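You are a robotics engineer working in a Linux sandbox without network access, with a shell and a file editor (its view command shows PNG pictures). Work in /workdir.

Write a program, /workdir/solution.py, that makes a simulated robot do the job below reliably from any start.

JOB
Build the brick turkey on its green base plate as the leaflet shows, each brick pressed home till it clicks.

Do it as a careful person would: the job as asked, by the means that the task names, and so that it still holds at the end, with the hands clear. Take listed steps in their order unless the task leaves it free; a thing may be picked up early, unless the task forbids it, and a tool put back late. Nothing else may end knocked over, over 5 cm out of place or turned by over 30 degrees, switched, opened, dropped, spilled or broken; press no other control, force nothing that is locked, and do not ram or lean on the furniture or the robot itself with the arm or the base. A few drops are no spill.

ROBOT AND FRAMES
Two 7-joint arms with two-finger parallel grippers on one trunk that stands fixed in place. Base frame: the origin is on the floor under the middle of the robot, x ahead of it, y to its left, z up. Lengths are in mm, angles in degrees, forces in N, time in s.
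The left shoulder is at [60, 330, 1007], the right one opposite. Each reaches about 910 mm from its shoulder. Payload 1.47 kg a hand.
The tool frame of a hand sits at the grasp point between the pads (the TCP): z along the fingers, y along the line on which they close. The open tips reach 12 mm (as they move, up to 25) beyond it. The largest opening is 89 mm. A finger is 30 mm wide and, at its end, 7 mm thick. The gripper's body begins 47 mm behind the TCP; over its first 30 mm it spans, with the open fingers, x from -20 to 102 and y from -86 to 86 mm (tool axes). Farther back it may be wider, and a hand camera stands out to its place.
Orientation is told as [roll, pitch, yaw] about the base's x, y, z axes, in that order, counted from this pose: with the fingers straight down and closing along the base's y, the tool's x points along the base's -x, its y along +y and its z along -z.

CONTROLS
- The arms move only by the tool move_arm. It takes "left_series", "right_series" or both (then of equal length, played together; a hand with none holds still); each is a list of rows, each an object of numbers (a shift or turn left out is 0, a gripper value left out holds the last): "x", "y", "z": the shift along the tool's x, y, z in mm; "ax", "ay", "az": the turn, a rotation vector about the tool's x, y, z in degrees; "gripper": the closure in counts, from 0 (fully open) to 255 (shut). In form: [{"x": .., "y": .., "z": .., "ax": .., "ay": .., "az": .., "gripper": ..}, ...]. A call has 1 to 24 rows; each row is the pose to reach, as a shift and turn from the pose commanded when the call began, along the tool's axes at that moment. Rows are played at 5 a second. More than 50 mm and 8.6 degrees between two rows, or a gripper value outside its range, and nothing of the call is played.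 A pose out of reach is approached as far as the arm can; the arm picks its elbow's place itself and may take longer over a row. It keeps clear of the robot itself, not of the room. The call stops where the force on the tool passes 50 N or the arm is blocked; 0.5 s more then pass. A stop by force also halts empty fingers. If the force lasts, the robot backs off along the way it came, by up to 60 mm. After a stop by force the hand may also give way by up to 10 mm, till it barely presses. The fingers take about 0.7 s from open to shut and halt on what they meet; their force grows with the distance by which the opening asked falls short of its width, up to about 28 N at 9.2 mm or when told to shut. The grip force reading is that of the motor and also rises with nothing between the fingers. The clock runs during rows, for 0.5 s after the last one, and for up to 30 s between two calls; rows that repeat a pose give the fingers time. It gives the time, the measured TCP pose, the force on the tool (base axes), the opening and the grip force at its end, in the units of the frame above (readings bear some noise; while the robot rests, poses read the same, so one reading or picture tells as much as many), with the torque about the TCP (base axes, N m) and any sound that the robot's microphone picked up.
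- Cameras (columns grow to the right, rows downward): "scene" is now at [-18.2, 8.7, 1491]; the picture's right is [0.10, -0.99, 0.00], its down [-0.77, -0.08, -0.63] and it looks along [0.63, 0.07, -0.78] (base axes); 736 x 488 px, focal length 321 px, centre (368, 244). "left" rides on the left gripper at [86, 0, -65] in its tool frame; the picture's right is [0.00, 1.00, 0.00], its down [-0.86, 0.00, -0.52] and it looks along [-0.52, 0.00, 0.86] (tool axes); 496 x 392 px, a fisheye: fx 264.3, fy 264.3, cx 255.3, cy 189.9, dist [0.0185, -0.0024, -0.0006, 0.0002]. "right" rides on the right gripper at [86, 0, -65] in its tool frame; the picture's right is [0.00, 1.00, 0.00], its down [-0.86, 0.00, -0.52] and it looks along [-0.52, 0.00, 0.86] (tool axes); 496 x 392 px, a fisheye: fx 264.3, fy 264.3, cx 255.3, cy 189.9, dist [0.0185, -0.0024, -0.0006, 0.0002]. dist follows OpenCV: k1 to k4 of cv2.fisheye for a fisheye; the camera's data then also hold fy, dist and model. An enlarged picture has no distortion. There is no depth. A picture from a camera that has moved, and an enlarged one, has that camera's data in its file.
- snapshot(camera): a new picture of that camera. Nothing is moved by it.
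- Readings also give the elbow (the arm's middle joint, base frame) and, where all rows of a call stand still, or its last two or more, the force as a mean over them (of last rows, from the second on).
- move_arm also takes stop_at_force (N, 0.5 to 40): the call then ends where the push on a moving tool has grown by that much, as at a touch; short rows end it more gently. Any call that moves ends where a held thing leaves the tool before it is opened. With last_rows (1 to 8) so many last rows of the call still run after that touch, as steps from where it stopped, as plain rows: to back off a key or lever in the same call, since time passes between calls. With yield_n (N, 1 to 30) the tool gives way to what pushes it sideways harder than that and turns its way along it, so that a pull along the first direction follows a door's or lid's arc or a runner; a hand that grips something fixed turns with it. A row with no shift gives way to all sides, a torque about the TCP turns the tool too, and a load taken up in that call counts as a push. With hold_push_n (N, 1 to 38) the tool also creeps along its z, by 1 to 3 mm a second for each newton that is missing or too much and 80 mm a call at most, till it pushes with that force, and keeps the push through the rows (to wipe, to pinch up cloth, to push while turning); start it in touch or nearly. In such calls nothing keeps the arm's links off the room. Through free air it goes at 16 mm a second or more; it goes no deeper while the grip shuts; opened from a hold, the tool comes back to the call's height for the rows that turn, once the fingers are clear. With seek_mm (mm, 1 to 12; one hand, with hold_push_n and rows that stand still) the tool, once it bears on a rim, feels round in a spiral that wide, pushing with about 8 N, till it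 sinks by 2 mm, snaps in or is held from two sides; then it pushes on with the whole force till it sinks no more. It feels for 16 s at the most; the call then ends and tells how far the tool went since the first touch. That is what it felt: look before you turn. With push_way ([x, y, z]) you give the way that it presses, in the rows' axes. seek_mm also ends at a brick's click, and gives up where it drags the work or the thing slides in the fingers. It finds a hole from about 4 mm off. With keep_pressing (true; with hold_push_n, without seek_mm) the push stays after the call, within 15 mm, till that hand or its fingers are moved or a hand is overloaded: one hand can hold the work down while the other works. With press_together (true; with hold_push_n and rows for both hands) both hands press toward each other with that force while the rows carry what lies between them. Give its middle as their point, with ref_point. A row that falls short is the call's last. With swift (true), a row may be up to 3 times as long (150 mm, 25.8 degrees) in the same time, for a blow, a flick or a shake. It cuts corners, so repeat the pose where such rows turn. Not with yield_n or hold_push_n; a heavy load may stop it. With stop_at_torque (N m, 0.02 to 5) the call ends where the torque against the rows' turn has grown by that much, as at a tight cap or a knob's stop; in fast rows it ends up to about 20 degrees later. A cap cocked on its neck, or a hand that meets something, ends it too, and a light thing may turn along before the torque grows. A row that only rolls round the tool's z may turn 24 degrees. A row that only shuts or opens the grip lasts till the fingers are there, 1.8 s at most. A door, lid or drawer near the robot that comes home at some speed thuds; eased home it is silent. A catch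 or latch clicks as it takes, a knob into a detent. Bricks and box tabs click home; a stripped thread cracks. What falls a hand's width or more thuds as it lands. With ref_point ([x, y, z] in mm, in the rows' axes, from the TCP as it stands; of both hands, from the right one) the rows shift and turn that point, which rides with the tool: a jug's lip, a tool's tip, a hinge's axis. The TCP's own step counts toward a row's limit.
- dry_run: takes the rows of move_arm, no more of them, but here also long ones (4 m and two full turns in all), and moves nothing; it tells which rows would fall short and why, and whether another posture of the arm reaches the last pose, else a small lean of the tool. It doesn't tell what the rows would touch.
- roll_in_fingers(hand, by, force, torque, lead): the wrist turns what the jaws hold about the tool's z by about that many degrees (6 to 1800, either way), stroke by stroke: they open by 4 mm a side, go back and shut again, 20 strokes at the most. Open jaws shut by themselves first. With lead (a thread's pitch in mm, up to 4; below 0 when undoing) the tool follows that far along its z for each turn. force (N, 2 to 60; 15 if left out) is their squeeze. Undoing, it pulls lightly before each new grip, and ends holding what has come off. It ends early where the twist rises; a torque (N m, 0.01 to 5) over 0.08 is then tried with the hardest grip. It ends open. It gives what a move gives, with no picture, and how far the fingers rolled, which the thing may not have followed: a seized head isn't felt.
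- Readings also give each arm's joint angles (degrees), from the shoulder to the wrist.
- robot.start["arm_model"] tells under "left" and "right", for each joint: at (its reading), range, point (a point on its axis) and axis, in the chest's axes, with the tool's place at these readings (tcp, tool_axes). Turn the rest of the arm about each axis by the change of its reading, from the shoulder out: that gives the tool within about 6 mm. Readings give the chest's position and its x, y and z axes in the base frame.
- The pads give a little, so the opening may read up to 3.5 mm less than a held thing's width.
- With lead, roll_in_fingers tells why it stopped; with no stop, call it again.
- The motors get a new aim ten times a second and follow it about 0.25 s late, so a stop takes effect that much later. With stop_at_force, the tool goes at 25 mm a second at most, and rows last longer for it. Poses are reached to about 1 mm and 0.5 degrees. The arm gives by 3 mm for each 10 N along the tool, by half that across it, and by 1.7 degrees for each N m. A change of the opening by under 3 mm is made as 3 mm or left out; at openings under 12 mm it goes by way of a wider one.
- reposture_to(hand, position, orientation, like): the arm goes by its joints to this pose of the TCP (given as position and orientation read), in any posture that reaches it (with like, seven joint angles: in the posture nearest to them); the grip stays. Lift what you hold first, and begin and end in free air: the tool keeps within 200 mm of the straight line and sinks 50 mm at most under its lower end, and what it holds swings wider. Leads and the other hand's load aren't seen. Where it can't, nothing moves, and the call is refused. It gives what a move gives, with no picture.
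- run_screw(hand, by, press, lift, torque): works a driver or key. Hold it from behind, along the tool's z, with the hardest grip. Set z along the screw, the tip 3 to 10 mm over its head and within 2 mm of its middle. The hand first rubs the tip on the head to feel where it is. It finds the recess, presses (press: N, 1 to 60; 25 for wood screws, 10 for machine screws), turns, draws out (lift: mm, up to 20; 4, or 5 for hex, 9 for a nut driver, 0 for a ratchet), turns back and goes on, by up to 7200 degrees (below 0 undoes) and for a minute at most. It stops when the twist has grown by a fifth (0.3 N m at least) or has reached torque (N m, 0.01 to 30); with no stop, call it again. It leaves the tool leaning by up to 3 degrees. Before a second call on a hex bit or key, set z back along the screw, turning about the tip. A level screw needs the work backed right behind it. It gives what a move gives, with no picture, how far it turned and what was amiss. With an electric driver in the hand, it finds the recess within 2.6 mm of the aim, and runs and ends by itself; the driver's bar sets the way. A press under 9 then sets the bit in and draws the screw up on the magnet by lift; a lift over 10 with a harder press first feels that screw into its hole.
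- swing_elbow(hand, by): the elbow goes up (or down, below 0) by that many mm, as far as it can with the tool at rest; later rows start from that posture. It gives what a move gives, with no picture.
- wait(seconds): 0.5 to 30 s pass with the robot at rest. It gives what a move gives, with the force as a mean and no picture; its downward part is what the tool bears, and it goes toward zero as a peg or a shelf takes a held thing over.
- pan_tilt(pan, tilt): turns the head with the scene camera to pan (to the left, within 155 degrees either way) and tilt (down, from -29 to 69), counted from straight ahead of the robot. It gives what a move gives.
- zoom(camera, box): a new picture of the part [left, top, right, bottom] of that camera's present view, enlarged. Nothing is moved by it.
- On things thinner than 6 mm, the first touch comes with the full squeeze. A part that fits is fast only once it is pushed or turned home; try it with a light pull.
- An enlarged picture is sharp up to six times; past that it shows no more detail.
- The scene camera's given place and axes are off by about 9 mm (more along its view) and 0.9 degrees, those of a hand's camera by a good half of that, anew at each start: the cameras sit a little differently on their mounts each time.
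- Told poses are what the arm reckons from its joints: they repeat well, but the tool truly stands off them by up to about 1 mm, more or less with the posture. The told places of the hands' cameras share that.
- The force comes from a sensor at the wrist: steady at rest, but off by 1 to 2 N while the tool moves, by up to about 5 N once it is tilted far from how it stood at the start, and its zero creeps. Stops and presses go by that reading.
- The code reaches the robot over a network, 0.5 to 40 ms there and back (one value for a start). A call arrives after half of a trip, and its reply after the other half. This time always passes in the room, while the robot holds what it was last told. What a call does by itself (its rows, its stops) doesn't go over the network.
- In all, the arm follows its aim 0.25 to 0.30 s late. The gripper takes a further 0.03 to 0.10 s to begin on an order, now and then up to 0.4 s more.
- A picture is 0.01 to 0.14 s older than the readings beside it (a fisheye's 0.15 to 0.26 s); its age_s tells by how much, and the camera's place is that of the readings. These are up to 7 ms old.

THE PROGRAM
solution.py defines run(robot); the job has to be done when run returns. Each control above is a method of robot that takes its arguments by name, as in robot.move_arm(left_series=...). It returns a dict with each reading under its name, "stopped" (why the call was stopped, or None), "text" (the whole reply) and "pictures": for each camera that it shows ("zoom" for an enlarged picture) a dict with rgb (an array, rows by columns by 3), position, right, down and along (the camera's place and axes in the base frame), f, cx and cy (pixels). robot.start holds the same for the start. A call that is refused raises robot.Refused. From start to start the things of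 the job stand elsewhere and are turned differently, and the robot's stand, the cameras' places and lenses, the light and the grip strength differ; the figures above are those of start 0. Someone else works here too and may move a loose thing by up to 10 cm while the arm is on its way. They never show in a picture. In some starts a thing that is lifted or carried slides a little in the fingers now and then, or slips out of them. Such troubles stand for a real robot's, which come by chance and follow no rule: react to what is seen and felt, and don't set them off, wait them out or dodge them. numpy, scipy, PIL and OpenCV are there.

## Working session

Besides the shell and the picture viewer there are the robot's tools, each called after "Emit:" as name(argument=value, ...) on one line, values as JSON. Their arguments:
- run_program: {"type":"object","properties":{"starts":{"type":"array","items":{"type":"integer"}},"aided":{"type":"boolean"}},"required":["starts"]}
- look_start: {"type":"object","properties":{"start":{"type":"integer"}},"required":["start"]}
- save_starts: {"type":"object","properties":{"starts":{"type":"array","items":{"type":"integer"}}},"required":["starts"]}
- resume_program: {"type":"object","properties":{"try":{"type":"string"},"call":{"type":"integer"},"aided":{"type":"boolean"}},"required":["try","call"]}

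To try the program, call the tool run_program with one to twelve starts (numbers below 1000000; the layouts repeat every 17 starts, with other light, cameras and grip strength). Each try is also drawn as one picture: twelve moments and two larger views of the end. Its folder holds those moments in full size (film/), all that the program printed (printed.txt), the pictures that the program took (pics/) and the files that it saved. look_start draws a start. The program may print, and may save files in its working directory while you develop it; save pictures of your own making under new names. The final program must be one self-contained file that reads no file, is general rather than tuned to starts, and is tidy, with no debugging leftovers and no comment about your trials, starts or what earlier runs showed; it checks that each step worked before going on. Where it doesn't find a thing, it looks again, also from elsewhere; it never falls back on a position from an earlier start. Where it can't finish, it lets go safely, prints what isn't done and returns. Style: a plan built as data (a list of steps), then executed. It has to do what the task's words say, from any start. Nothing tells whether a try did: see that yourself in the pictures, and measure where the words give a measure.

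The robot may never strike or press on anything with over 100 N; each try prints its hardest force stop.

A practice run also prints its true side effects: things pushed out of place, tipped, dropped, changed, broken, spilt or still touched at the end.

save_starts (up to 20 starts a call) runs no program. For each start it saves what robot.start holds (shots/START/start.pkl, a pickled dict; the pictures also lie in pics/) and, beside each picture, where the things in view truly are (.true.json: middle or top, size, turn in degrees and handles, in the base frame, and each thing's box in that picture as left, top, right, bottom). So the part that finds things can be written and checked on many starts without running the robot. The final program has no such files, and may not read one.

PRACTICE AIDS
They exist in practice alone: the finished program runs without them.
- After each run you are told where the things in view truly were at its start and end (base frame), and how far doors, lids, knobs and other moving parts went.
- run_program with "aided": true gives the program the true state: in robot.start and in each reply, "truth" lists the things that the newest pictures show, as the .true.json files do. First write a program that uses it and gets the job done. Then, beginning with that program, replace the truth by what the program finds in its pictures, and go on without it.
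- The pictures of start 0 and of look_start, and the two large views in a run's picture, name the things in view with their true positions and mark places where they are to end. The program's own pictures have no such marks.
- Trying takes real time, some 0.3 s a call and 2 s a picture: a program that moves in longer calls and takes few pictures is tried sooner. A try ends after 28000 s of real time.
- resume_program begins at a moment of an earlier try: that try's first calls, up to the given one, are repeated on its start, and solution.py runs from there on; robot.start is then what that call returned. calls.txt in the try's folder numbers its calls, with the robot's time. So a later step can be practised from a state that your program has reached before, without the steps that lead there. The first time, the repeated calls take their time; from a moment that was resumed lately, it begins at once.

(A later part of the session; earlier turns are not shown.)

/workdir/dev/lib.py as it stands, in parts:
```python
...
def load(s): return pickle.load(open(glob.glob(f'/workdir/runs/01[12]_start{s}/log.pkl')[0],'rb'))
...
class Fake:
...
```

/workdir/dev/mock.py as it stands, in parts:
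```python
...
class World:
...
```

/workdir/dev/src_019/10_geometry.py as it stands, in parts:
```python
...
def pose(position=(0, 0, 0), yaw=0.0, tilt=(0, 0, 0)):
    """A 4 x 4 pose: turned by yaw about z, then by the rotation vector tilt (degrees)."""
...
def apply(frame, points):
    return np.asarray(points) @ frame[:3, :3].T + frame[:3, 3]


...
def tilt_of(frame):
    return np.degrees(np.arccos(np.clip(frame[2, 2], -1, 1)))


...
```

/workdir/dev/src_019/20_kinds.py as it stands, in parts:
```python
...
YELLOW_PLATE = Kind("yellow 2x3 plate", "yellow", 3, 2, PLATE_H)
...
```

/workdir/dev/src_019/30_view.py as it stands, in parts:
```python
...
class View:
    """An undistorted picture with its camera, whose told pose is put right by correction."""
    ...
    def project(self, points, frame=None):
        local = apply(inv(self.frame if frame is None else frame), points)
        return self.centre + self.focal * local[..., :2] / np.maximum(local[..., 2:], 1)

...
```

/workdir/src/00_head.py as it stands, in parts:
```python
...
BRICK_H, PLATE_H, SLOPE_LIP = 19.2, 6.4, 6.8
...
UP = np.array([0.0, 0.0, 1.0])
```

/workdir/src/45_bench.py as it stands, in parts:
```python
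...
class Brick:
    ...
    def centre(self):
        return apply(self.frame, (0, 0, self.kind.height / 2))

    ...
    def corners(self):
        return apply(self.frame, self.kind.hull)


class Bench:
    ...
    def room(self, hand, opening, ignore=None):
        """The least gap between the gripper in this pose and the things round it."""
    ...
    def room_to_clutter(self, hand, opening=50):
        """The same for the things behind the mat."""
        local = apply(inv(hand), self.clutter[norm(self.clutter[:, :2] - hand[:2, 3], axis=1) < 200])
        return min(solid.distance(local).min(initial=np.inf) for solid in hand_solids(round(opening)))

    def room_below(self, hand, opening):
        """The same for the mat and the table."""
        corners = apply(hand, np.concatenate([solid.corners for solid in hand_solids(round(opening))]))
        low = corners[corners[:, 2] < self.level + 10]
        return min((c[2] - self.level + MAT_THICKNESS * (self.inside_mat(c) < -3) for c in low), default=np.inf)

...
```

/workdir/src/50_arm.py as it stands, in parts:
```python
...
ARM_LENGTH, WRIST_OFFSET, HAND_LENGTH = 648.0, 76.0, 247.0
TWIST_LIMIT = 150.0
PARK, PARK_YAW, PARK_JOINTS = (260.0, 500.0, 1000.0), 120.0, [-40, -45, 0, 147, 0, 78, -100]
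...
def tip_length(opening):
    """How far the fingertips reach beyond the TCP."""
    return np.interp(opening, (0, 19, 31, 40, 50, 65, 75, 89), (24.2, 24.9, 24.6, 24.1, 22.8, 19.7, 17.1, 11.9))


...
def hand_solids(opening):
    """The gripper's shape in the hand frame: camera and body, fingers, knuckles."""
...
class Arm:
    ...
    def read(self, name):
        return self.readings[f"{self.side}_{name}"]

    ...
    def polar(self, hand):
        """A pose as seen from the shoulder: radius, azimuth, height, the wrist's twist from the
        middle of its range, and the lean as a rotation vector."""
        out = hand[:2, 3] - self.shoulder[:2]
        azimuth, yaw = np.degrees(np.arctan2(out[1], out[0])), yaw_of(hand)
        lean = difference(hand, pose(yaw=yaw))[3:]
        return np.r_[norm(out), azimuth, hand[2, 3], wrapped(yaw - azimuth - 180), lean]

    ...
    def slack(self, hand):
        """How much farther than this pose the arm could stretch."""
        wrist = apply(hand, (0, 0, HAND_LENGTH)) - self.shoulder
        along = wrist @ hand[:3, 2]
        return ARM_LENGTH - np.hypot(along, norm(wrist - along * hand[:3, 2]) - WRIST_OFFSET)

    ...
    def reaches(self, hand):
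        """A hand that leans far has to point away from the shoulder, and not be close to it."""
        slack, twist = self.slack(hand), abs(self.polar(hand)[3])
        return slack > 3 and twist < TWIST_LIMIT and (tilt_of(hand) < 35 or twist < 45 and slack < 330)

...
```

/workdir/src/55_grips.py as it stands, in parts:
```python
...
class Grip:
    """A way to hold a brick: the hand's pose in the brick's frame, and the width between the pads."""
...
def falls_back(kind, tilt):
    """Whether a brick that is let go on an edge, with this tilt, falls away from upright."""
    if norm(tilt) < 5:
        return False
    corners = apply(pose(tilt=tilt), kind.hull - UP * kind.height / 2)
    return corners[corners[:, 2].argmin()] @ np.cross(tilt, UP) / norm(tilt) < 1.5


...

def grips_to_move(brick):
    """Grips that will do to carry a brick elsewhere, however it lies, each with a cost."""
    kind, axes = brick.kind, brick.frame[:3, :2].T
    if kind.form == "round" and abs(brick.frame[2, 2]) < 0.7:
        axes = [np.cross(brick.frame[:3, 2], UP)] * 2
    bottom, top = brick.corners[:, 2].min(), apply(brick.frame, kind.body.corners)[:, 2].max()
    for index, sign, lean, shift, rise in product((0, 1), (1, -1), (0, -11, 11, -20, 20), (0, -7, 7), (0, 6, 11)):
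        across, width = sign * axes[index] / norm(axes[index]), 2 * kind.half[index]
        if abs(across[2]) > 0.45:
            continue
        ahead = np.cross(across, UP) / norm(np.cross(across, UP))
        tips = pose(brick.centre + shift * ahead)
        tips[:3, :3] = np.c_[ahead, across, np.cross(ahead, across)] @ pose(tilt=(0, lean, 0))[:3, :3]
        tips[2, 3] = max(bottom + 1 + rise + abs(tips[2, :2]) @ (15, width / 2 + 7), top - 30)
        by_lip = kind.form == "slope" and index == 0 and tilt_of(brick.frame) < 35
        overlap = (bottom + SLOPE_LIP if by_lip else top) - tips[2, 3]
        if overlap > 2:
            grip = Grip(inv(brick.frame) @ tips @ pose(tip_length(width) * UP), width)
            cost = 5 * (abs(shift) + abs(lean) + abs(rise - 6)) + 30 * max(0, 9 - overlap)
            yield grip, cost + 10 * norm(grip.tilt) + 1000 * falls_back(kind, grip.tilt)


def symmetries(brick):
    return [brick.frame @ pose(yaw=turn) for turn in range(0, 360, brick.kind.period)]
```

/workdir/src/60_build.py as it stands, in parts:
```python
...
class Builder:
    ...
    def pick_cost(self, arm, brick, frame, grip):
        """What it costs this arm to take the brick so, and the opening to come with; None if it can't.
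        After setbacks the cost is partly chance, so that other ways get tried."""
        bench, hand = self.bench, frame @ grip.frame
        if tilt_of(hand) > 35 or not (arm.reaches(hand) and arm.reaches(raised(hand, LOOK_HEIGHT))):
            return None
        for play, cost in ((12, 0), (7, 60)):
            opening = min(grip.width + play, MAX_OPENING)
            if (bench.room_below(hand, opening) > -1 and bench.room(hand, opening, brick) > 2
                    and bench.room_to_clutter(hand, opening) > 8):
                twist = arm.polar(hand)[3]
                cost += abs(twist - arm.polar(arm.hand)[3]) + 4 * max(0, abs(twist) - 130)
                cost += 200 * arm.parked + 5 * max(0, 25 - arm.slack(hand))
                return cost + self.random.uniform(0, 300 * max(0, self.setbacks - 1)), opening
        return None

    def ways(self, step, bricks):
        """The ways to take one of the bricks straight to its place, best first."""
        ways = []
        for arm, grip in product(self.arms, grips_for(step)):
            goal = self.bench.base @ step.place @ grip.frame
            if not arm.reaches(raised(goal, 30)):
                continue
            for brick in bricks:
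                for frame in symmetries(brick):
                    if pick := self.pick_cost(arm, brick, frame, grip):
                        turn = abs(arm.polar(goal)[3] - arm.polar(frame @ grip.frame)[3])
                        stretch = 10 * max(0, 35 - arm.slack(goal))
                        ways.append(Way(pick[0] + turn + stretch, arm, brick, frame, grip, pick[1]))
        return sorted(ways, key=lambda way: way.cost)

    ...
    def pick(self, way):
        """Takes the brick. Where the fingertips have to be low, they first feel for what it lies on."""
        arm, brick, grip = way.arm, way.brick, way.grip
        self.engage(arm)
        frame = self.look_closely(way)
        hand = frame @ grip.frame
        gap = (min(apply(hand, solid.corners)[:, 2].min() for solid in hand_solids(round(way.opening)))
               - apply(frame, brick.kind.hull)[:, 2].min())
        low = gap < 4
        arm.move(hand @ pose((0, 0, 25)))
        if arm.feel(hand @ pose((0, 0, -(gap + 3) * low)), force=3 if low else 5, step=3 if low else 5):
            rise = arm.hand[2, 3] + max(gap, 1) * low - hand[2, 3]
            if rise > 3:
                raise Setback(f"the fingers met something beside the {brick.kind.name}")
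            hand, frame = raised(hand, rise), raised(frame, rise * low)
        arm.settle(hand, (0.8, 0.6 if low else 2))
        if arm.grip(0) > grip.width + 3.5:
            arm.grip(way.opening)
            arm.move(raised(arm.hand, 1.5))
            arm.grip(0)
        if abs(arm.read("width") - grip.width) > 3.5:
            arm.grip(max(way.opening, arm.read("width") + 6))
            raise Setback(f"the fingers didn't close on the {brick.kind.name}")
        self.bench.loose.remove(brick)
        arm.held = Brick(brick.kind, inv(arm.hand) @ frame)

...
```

```bash
cd /workdir; python3 - <<'E'
def sub(f,a,b,n=1):
    s=open(f).read(); assert s.count(a)>=1,(f,a); open(f,'w').write(s.replace(a,b,n))
f='src/55_grips.py'
s=open(f).read()
a=s.index("def grips_to_move"); b=s.index("def symmetries")
s=s[:a]+'''def grips_to_move(brick):
    """Grips that will do to carry a brick elsewhere, however it lies, each with a cost."""
    kind, axes, up = brick.kind, brick.frame[:3, :2].T, brick.frame[2, :3]
    if kind.form == "round" and abs(up[2]) < 0.7:
        axes = [np.cross(brick.frame[:3, 2], UP)] * 2
    up = np.sign(up) * (abs(up) == abs(up).max())
    bottom, top = np.percentile(brick.corners[:, 2], (0, 100))
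    for index, sign, lean, shift, rise in product((0, 1), (1, -1), (0, -11, 11, -20, 20), (0, -7, 7), range(0, 13, 3)):
        across, width = sign * axes[index] / norm(axes[index]), 2 * kind.half[index]
        if abs(across[2]) > 0.45:
            continue
        ahead = np.cross(across, UP) / norm(np.cross(across, UP))
        tips = pose(brick.centre + shift * ahead)
        tips[:3, :3] = np.c_[ahead, across, np.cross(ahead, across)] @ pose(tilt=(0, lean, 0))[:3, :3]
        tips[2, 3] = max(bottom + 1 + abs(tips[2, :2]) @ (15, width / 2 + 7), top - 35) + rise
        tips = inv(brick.frame) @ tips
        by_lip = kind.form == "slope" and index == 0 and up[2] > 0
        overlap = (SLOPE_LIP if by_lip else (kind.body.corners @ up).max()) - tips[:3, 3] @ up
        if overlap > 2:
            grip = Grip(tips @ pose(tip_length(width) * UP), width)
            cost = 5 * (abs(shift) + abs(lean) + abs(rise - 6)) + 150 * max(0, 5 - overlap) + 15 * max(0, 10 - overlap)
            yield grip, cost + 10 * norm(grip.tilt) + 1000 * falls_back(kind, grip.tilt)


'''+s[b:]
open(f,'w').write(s)
sub('src/60_build.py','''        gap = (min(apply(hand, solid.corners)[:, 2].min() for solid in hand_solids(round(way.opening)))
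               - apply(frame, brick.kind.hull)[:, 2].min())
''','''        tips = min(apply(hand, solid.corners)[:, 2].min() for solid in hand_solids(round(way.opening)))
        gap = min(tips - apply(frame, brick.kind.hull)[:, 2].min(), self.bench.room_below(hand, way.opening))
''')
E
cd dev; V=1 python3 mock.py 0 | grep -E "plate|built|\{" | cut -c1-150;  V=1 python3 mock.py 8 | grep -E "plate|built|\{" | cut -c1-150; python3 mock.py 0:2 0:4 4:1 | cut -c1-200
```

```text
pick [('left', 'orange 2x4 plate', 122, [411.0, -12.0, 774.0, 3.0, 0.0, 0.0, 0.0])]
attach ['step 2 (orange 2x4 plate)']
step 9 (yellow 2x3 plate): no yellow 2x3 plate can be taken
step 9 (yellow 2x3 plate): no yellow 2x3 plate can be taken
step 9 (yellow 2x3 plate): no yellow 2x3 plate can be taken
step 9 (yellow 2x3 plate): no yellow 2x3 plate can be taken
step 9 (yellow 2x3 plate): no yellow 2x3 plate can be taken
Not done: step 9 (yellow 2x3 plate), step 10 (brown 2x2 brick), step 11 (black round brick)
     12 {'twist ': 1, 'survey': 6, 'drag': 69} clock 323 cpu 6
pick [('left', 'orange 2x4 plate', 78, [416.0, 11.0, 774.0, -37.0, 0.0, 0.0, 0.0])]
attach ['step 2 (orange 2x4 plate)']
pick [('left', 'yellow 2x3 plate', 106, [535.0, 17.0, 772.0, 76.0, -11.0, -0.0, -0.0])]
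attach ['step 9 (yellow 2x3 plate)']
The turkey is built.
     15 {'survey': 2, 'set_down': 1, 'drag': 101} clock 408 cpu 8
0:2 The turkey is built.
     15 {'twist ': 1, 'survey': 2, 'drag': 100, 'set_down': 1} clock 391 cpu 7
0:4 step 9 (yellow 2x3 plate): the fingers met something beside the yellow 2x3 plate
The turkey is built.
     15 {'twist ': 1, 'survey': 3, 'set_down': 3, 'drag': 69} clock 467 cpu 10
4:1 The turkey is built.
     15 {'survey': 4, 'set_down': 4, 'drag': 69, 'tipped': 2} clock 485 cpu 10
```

```bash
cd /workdir/dev; sed -n '1,/^for a in sys.argv/p' mock.py | head -n -1 > mocklib.py; cat > t_d.py <<'E'
exec(open('mocklib.py').read())
W=World(0,0); B=Builder(W); b=B.bench=W.b
for a in B.arms: a.bench=b
k=[x for x in b.loose if x.kind is YELLOW_PLATE][0]; print(k.frame.round(2),tilt_of(k.frame),b.mat)
R=[]
for g,c in grips_to_move(k):
    h=k.frame@g.frame; R.append((round(c),round(tilt_of(h)),round(g.width),round(b.room_below(h,g.width+7),1),round(b.room(h,g.width+7,k)),B.arms[0].reaches(h)))
print(len(R)); print(sorted(R,key=lambda r:-r[3])[:12])
E
python3 t_d.py; python3 - <<'E'
import json
for s in range(17):
    T=json.load(open(f'/workdir/shots/{s}/pics/000_scene.true.json'))['things']
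    print(s,[(t['name'][:22],t['tilt'],t['foot_top_z']) for t in T if t['tilt'] and 'plate' in t['name']])
E
```

```text
[[  0.52   0.86   0.   720.  ]
 [ -0.84   0.51   0.19 438.  ]
 [  0.16  -0.1    0.98 745.42]
 [  0.     0.     0.     1.  ]] 10.999999994500026 [[ 451.8396  -370.83252]
 [ 773.3036  -371.95062]
 [ 776.0748   424.78754]
 [ 454.61084  425.90564]]
72
[(460, 9, 47, np.float64(4.6), 55, np.True_), (611, 9, 47, np.float64(4.6), 62, np.True_), (379, 9, 47, np.float64(4.6), 48, np.True_), (460, 9, 47, np.float64(4.6), 42, np.False_), (379, 9, 47, np.float64(4.6), 42, np.False_), (611, 9, 47, np.float64(4.6), 42, np.False_), (528, 12, 31, np.float64(4.0), 48, np.True_), (374, 12, 31, np.float64(4.0), 47, np.True_), (528, 12, 31, np.float64(4.0), 53, np.True_), (374, 12, 31, np.float64(4.0), 57, np.True_), (483, 6, 31, np.float64(3.5), 59, np.True_), (328, 6, 31, np.float64(3.5), 63, np.True_)]
0 [('yellow two-by-three bu', 11, [740.0, 762.0])]
1 []
2 []
3 []
4 []
5 []
6 []
7 []
8 [('yellow two-by-three bu', 12, [740.0, 761.0])]
9 []
10 []
11 []
12 []
13 [('yellow two-by-three bu', 9, [740.0, 759.0])]
14 []
15 []
16 []
```

```bash
cd /workdir/dev; cat >> t_d.py <<'E'
c=b.clutter[b.clutter[:,2]<760]; c=c[norm(c[:,:2]-k.centre[:2],axis=1).argsort()[:3]]; print(c)
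print(sorted([(round(b.room_to_clutter(k.frame@g.frame,g.width+7)),round(c),round(b.room_below(k.frame@g.frame,g.width+7),1),B.arms[0].polar(k.frame@g.frame).round()[3:].tolist()) for g,c in grips_to_move(k)])[::-1][:8])
p=Fake(0).start['pictures']['scene']; v=View(p); im=p['rgb'][:,:,::-1].copy(); im=cv2.resize(im,None,fx=4,fy=4,interpolation=cv2.INTER_CUBIC)
for q in v.project(b.clutter[b.clutter[:,2]<760]): cv2.circle(im,tuple((q*4).astype(int)),2,(255,255,0),-1)
cv2.imwrite('/workdir/pics/a.png',im[250:950,400:1500])
E
python3 t_d.py | tail -4
```

```text
[[773.95720071 487.97752153 748.        ]
 [773.95720071 491.97752153 748.        ]
 [778.95720071 486.97752153 748.        ]]
[(42, 421, np.float64(1.6), [-157.0, -2.0, -14.0, 0.0]), (39, 501, np.float64(1.6), [-157.0, -2.0, -14.0, 0.0]), (33, 652, np.float64(1.6), [-157.0, -2.0, -14.0, 0.0]), (29, 379, np.float64(4.6), [-158.0, -8.0, -5.0, 0.0]), (29, 119, np.float64(1.6), [-158.0, -8.0, -5.0, 0.0]), (22, 460, np.float64(4.6), [-158.0, -8.0, -5.0, 0.0]), (22, 94, np.float64(1.6), [-158.0, -8.0, -5.0, 0.0]), (15, 611, np.float64(4.6), [-158.0, -8.0, -5.0, 0.0])]
```

View /workdir/pics/a.png

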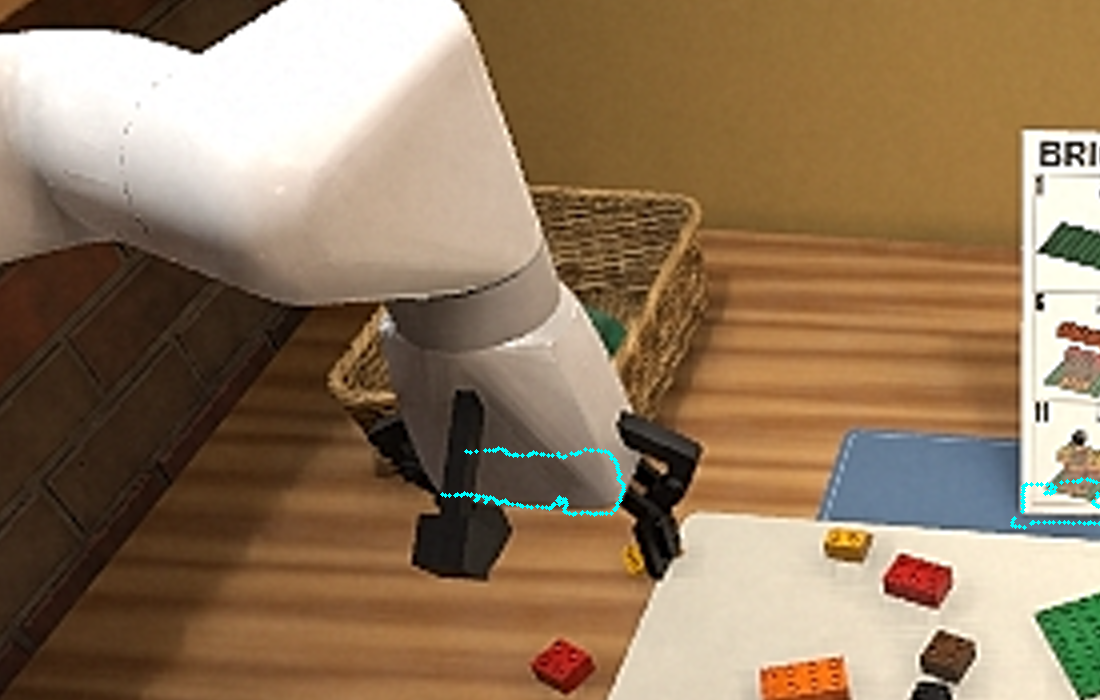

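```bash
cd /workdir; python3 - <<'E'
def sub(f,a,b,n=1):
    s=open(f).read(); assert s.count(a)>=1,(f,a); open(f,'w').write(s.replace(a,b,n))
sub('src/50_arm.py',"TWIST_LIMIT = 150.0","TWIST_LIMIT = 162.0")
sub('src/60_build.py','''                    and bench.room_to_clutter(hand, opening) > 8):
                twist = arm.polar(hand)[3]
                cost += abs(twist - arm.polar(arm.hand)[3]) + 4 * max(0, abs(twist) - 130)
                cost += 200 * arm.parked + 5 * max(0, 25 - arm.slack(hand))
''','''                    and (gap := bench.room_to_clutter(hand, opening)) > 3):
                twist = arm.polar(hand)[3]
                cost += abs(twist - arm.polar(arm.hand)[3]) + 8 * max(0, abs(twist) - 130)
                cost += 200 * arm.parked + 5 * max(0, 25 - arm.slack(hand)) + 20 * max(0, 20 - gap)
''')
sub('src/60_build.py',"stretch = 10 * max(0, 35 - arm.slack(goal))","stretch = 10 * max(0, 35 - arm.slack(goal)) + 8 * max(0, abs(arm.polar(goal)[3]) - 130)")
E
cd dev; (python3 mock.py 0 3 4 5 6 > /tmp/m1 &  python3 mock.py 7 8 10 11 15; wait; cat /tmp/m1) 2>&1 | grep -v "turkey is" | cut -c1-200; cd ..
dev/build.sh dev/x_log.py; python3 -m pyflakes solution.py 2>&1 | head
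```

```text
     15 {'survey': 2} clock 374 cpu 8
     15 {'survey': 2, 'set_down': 1, 'drag': 101} clock 408 cpu 10
     15 {'survey': 2, 'set_down': 1} clock 386 cpu 8
     15 {'twist ': 1, 'survey': 2, 'set_down': 1, 'drag': 91} clock 388 cpu 8
15 step 3 (brown 2x4 brick): the fingers didn't close on the brown 2x4 brick
     15 {'twist ': 1, 'survey': 3, 'set_down': 7, 'drag': 133, 'HIT brick hits brown 2x4 brick in pick': 1, 'out of reach attach': 2} clock 508 cpu 12
     15 {'twist ': 1, 'survey': 2, 'drag': 69, 'set_down': 1} clock 399 cpu 9
     15 {'survey': 2} clock 371 cpu 9
     15 {'survey': 2, 'set_down': 2, 'drag': 69} clock 428 cpu 10
     15 {'survey': 2} clock 372 cpu 9
     15 {'twist ': 1, 'survey': 2} clock 361 cpu 8
1533 solution.py
python3.13: No module named pyflakes
```

Emit:
run_program(starts=[8,10,15,0], aided=true)

```text
start 8: the program ran to its end; ended at 610 s after 410 calls; force stops 0; side effects: none; picture: runs/021_start8/film.png
truly, at the start (base frame, mm): green base plate middle [667.0, 95.0, 753.0], turned -95.0 degrees; orange two-by-four building plate middle [469.0, 407.0, 753.0], turned 154.0 degrees; brown two-by-four brick middle [496.0, 133.0, 760.0], turned -71.0 degrees; brown two-by-four brick middle [626.0, -251.0, 760.0], turned 85.0 degrees; red two-by-three brick middle [690.0, -178.0, 760.0], turned -50.0 degrees; red two-by-three brick middle [722.0, 285.0, 760.0], turned 62.0 degrees; brown two-by-four brick middle [611.0, -69.0, 760.0], turned -97.0 degrees; orange two-by-four brick middle [539.0, -139.0, 760.0], turned -64.0 degrees; orange two-by-four brick middle [561.0, 363.0, 760.0], turned 56.0 degrees; yellow two-by-four brick middle [705.0, 421.0, 760.0], turned 172.0 degrees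; yellow two-by-two sloped brick middle [441.0, 218.0, 757.0], turned 144.0 degrees; yellow two-by-two sloped brick middle [659.0, 316.0, 760.0], turned -75.0 degrees; red two-by-two brick middle [700.0, 473.0, 760.0], turned -11.0 degrees; yellow two-by-three building plate middle [570.0, 490.0, 750.0], turned 93.0 degrees; brown two-by-two brick middle [641.0, 206.0, 760.0], turned 90.0 degrees; black round brick middle [540.0, -59.0, 760.0], turned -123.0 degrees
truly, at the end (base frame, mm): green base plate middle [586.0, 37.0, 753.0], turned -84.0 degrees; orange two-by-four building plate middle [617.0, 41.0, 760.0], turned 96.0 degrees; brown two-by-four brick middle [554.0, 34.0, 766.0], turned -84.0 degrees; brown two-by-four brick middle [586.0, 37.0, 785.0], turned 96.0 degrees; red two-by-three brick middle [551.0, 58.0, 785.0], turned -84.0 degrees; red two-by-three brick middle [556.0, 10.0, 785.0], turned 96.0 degrees; brown two-by-four brick middle [586.0, 37.0, 766.0], turned -84.0 degrees; orange two-by-four brick middle [557.0, 2.0, 805.0], turned -84.0 degrees; orange two-by-four brick middle [551.0, 66.0, 805.0], turned 96.0 degrees; yellow two-by-four brick middle [554.0, 34.0, 824.0], turned 96.0 degrees; yellow two-by-two sloped brick middle [549.0, 82.0, 824.0], turned 96.0 degrees; yellow two-by-two sloped brick middle [559.0, -14.0, 824.0], turned -84.0 degrees; red two-by-two brick middle [586.0, 37.0, 805.0], turned 96.0 degrees; yellow two-by-three building plate middle [594.0, 38.0, 817.0], turned 6.0 degrees; brown two-by-two brick middle [586.0, 37.0, 830.0], turned 96.0 degrees; black round brick middle [586.0, 37.0, 849.0], turned 6.0 degrees
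[364 #239] step 7 (yellow 2x4 brick): the fingers met something beside the yellow 2x4 brick
[470 #319] step 8 (red 2x2 brick): the fingers met something beside the red 2x2 brick
The turkey is built.

start 10: the program ran to its end; ended at 572 s after 374 calls; force stops 0; side effects: none; picture: runs/021_start10/film.png
truly, at the start (base frame, mm): green base plate middle [555.0, -25.0, 753.0], turned 90.0 degrees; orange two-by-four building plate middle [459.0, 227.0, 753.0], turned 89.0 degrees; brown two-by-four brick middle [427.0, -194.0, 760.0], turned 117.0 degrees; brown two-by-four brick middle [503.0, -499.0, 752.0], turned 151.0 degrees; red two-by-three brick middle [481.0, -275.0, 760.0], turned -61.0 degrees; red two-by-three brick middle [620.0, 267.0, 760.0], turned 120.0 degrees; brown two-by-four brick middle [556.0, -137.0, 760.0], turned 121.0 degrees; orange two-by-four brick middle [617.0, -273.0, 760.0], turned 139.0 degrees; orange two-by-four brick middle [550.0, 193.0, 760.0], turned 161.0 degrees; yellow two-by-four brick middle [683.0, 311.0, 760.0], turned -100.0 degrees; yellow two-by-two sloped brick middle [396.0, 203.0, 757.0], turned -111.0 degrees; yellow two-by-two sloped brick middle [625.0, 197.0, 760.0], turned 176.0 degrees; red two-by-two brick middle [622.0, 341.0, 760.0], turned -167.0 degrees; yellow two-by-three building plate middle [643.0, 431.0, 745.0], turned 23.0 degrees; brown two-by-two brick middle [610.0, 93.0, 760.0], turned -88.0 degrees; black round brick middle [499.0, 83.0, 760.0], turned 115.0 degrees
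truly, at the end (base frame, mm): green base plate middle [551.0, -26.0, 753.0], turned 90.0 degrees; orange two-by-four building plate middle [583.0, -26.0, 760.0], turned 90.0 degrees; brown two-by-four brick middle [519.0, -26.0, 766.0], turned 90.0 degrees; brown two-by-four brick middle [551.0, -26.0, 785.0], turned 90.0 degrees; red two-by-three brick middle [519.0, -2.0, 785.0], turned -90.0 degrees; red two-by-three brick middle [519.0, -50.0, 786.0], turned 90.0 degrees; brown two-by-four brick middle [551.0, -26.0, 766.0], turned 90.0 degrees; orange two-by-four brick middle [519.0, -58.0, 805.0], turned 90.0 degrees; orange two-by-four brick middle [519.0, 6.0, 804.0], turned 90.0 degrees; yellow two-by-four brick middle [519.0, -26.0, 824.0], turned -90.0 degrees; yellow two-by-two sloped brick middle [519.0, -74.0, 824.0], turned -90.0 degrees; yellow two-by-two sloped brick middle [519.0, 22.0, 824.0], turned 90.0 degrees; red two-by-two brick middle [551.0, -26.0, 805.0], turned 180.0 degrees; yellow two-by-three building plate middle [559.0, -26.0, 817.0], turned 0.0 degrees; brown two-by-two brick middle [551.0, -26.0, 830.0], turned -90.0 degrees; black round brick middle [551.0, -26.0, 849.0], turned 0.0 degrees
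[278 #185] step 6 (orange 2x4 brick): stopped in row 7 (right hand): the held thing left the tool; the commanded pose is now the measured one
The turkey is built.

start 15: the program ran to its end; ended at 825 s after 464 calls; force stops 0; side effects: none; picture: runs/021_start15/film.png
truly, at the start (base frame, mm): green base plate middle [729.0, 89.0, 753.0], turned -20.0 degrees; orange two-by-four building plate middle [607.0, 299.0, 753.0], turned -15.0 degrees; brown two-by-four brick middle [589.0, 8.0, 760.0], turned 151.0 degrees; brown two-by-four brick middle [660.0, -266.0, 760.0], turned -175.0 degrees; red two-by-three brick middle [665.0, -198.0, 760.0], turned 89.0 degrees; red two-by-three brick middle [688.0, 298.0, 760.0], turned 77.0 degrees; brown two-by-four brick middle [701.0, -45.0, 760.0], turned -106.0 degrees; orange two-by-four brick middle [579.0, -180.0, 760.0], turned -84.0 degrees; orange two-by-four brick middle [809.0, 336.0, 760.0], turned 41.0 degrees; yellow two-by-four brick middle [644.0, 411.0, 760.0], turned 159.0 degrees; yellow two-by-two sloped brick middle [562.0, 73.0, 760.0], turned -158.0 degrees; yellow two-by-two sloped brick middle [568.0, 468.0, 760.0], turned -109.0 degrees; red two-by-two brick middle [765.0, 490.0, 756.0], turned -174.0 degrees; yellow two-by-three building plate middle [795.0, 430.0, 753.0], turned 146.0 degrees; brown two-by-two brick middle [741.0, 206.0, 760.0], turned 90.0 degrees; black round brick middle [673.0, 226.0, 760.0], turned -92.0 degrees
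truly, at the end (base frame, mm): green base plate middle [623.0, 4.0, 753.0], turned -17.0 degrees; orange two-by-four building plate middle [632.0, 35.0, 760.0], turned -17.0 degrees; brown two-by-four brick middle [623.0, 4.0, 766.0], turned 163.0 degrees; brown two-by-four brick middle [623.0, 5.0, 785.0], turned 163.0 degrees; red two-by-three brick middle [590.0, -19.0, 785.0], turned 163.0 degrees; red two-by-three brick middle [636.0, -33.0, 785.0], turned -17.0 degrees; brown two-by-four brick middle [613.0, -26.0, 766.0], turned 163.0 degrees; orange two-by-four brick middle [644.0, -36.0, 805.0], turned -17.0 degrees; orange two-by-four brick middle [583.0, -17.0, 804.0], turned -17.0 degrees; yellow two-by-four brick middle [613.0, -26.0, 824.0], turned 163.0 degrees; yellow two-by-two sloped brick middle [659.0, -40.0, 824.0], turned -17.0 degrees; yellow two-by-two sloped brick middle [567.0, -12.0, 824.0], turned 163.0 degrees; red two-by-two brick middle [623.0, 5.0, 805.0], turned 163.0 degrees; yellow two-by-three building plate middle [625.0, 12.0, 817.0], turned -107.0 degrees; brown two-by-two brick middle [623.0, 5.0, 830.0], turned 73.0 degrees; black round brick middle [623.0, 5.0, 849.0], turned -107.0 degrees
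[316 #188] step 4 (red 2x3 brick): the red 2x3 brick isn't where it was
The turkey is built.

start 0: the program ran to its end; ended at 692 s after 451 calls; force stops 0; side effects: none; picture: runs/021_start0/film.png
truly, at the start (base frame, mm): green base plate middle [669.0, 33.0, 753.0], turned -61.0 degrees; orange two-by-four building plate middle [463.0, 248.0, 753.0], turned 171.0 degrees; brown two-by-four brick middle [479.0, 48.0, 760.0], turned -170.0 degrees; brown two-by-four brick middle [654.0, -365.0, 760.0], turned 112.0 degrees; red two-by-three brick middle [670.0, -214.0, 760.0], turned 42.0 degrees; red two-by-three brick middle [702.0, 209.0, 760.0], turned -106.0 degrees; brown two-by-four brick middle [547.0, -69.0, 760.0], turned -49.0 degrees; orange two-by-four brick middle [495.0, -211.0, 760.0], turned -11.0 degrees; orange two-by-four brick middle [583.0, 275.0, 760.0], turned 108.0 degrees; yellow two-by-four brick middle [480.0, 435.0, 758.0], turned -30.0 degrees; yellow two-by-two sloped brick middle [458.0, -26.0, 760.0], turned 26.0 degrees; yellow two-by-two sloped brick middle [743.0, 275.0, 760.0], turned -7.0 degrees; red two-by-two brick middle [589.0, 468.0, 752.0], turned -26.0 degrees; yellow two-by-three building plate middle [720.0, 438.0, 751.0], turned -59.0 degrees; brown two-by-two brick middle [623.0, 172.0, 760.0], turned -18.0 degrees; black round brick middle [573.0, 176.0, 760.0], turned -92.0 degrees
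truly, at the end (base frame, mm): green base plate middle [597.0, 9.0, 753.0], turned -63.0 degrees; orange two-by-four building plate middle [626.0, 23.0, 760.0], turned 117.0 degrees; brown two-by-four brick middle [597.0, 9.0, 766.0], turned -63.0 degrees; brown two-by-four brick middle [597.0, 9.0, 785.0], turned 117.0 degrees; red two-by-three brick middle [558.0, 16.0, 785.0], turned 117.0 degrees; red two-by-three brick middle [580.0, -27.0, 786.0], turned 117.0 degrees; brown two-by-four brick middle [569.0, -6.0, 766.0], turned -63.0 degrees; orange two-by-four brick middle [583.0, -34.0, 805.0], turned -63.0 degrees; orange two-by-four brick middle [554.0, 23.0, 804.0], turned 117.0 degrees; yellow two-by-four brick middle [568.0, -5.0, 824.0], turned -63.0 degrees; yellow two-by-two sloped brick middle [546.0, 38.0, 823.0], turned 117.0 degrees; yellow two-by-two sloped brick middle [590.0, -48.0, 825.0], turned -63.0 degrees; red two-by-two brick middle [597.0, 9.0, 805.0], turned -63.0 degrees; yellow two-by-three building plate middle [605.0, 13.0, 817.0], turned 27.0 degrees; brown two-by-two brick middle [598.0, 9.0, 830.0], turned -63.0 degrees; black round brick middle [598.0, 9.0, 849.0], turned -63.0 degrees
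The turkey is built.
```

```bash
cd /workdir; cp -r src dev/src_021
cat > dev/sum.sh <<'E'
#!/bin/bash
# sum.sh RUNPREFIX : per start click summary + anomalies
for d in /workdir/runs/$1*; do echo "== $(basename $d): grip-click $(grep -c 'grip click True' $d/trace.txt) tips-click $(grep -c 'tips click True' $d/trace.txt) touches $(grep -c TOUCH $d/trace.txt) homes $(grep -c 'home True' $d/trace.txt) setdowns $(grep -c set_down $d/trace.txt)"
grep -E "click False|SETBACK|home False|HEARD|Error|'heard': '[^c]" $d/trace.txt | sed 's/  */ /g' | cut -c1-${W:-130}; done
E
chmod +x dev/sum.sh; dev/sum.sh 021
```

```text
== 021_start0: grip-click 13 tips-click 2 touches 33 homes 15 setdowns 1
[106 #60] PRESSED step 2 (orange 2x4 plate) grip click False [-1.18 -0.55 2.89 0.19 0.12 0.28]
[262 #160] PRESSED step 4 (red 2x3 brick) grip click False [ 0.09 -0.17 2.09 -0.41 -0.22 0.03]
[419 #263] move l 18 {'stop_at_force': 28.0} [598.4, -56.6, 844.1] [0.1, 0.6, 119.4] F [0.0, 1.4, -0.3] w 31.6 28.1 stopped in row
[419 #263] PRESSED step 7 (yellow sloped brick) grip click False [-1.15 0.11 0.77 -0.07 0.51 -0.02]
[423 #267] home False
[445 #282] PRESSED step 7 (yellow sloped brick) grip click False [-1.63 -0.3 -0.38 -0.75 1.39 -0.23]
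[448 #286] home False
[462 #297] move l 6 {'stop_at_force': 5.0} [594.8, -53.9, 850.8] [0.0, -0.1, 118.3] F [-0.3, 1.7, 0.3] w 31.6 27.5 {'heard': 'pop'
[519 #340] PRESSED step 7 (yellow sloped brick) grip click False [ 0.1 -0.27 -0.51 -0.49 0.5 -0.06]
[522 #344] home False
== 021_start10: grip-click 13 tips-click 2 touches 20 homes 15 setdowns 1
[107 #67] PRESSED step 2 (orange 2x4 plate) grip click False [-0.3 -0.88 3.43 -0.19 -0.31 0.07]
[168 #108] PRESSED step 3 (brown 2x4 brick) grip click False [ 0.08 0.15 -2.36 -0.58 0.23 0.15]
[278 #185] SETBACK in attach stopped in row 7 (right hand): the held thing left the tool; the commanded pose is now the measured o
== 021_start15: grip-click 14 tips-click 1 touches 17 homes 15 setdowns 11
[183 #106] PRESSED step 2 (orange 2x4 plate) grip click False [-0.64 -0.87 2.91 0.4 0.39 -0.04]
[316 #188] SETBACK in pick the red 2x3 brick isn't where it was
== 021_start8: grip-click 14 tips-click 1 touches 22 homes 15 setdowns 1
[120 #69] PRESSED step 2 (orange 2x4 plate) grip click False [ 0.03 -0.35 3.19 -0.01 0. 0.07]
[364 #239] SETBACK in pick the fingers met something beside the yellow 2x4 brick
[470 #319] SETBACK in pick the fingers met something beside the red 2x2 brick
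```

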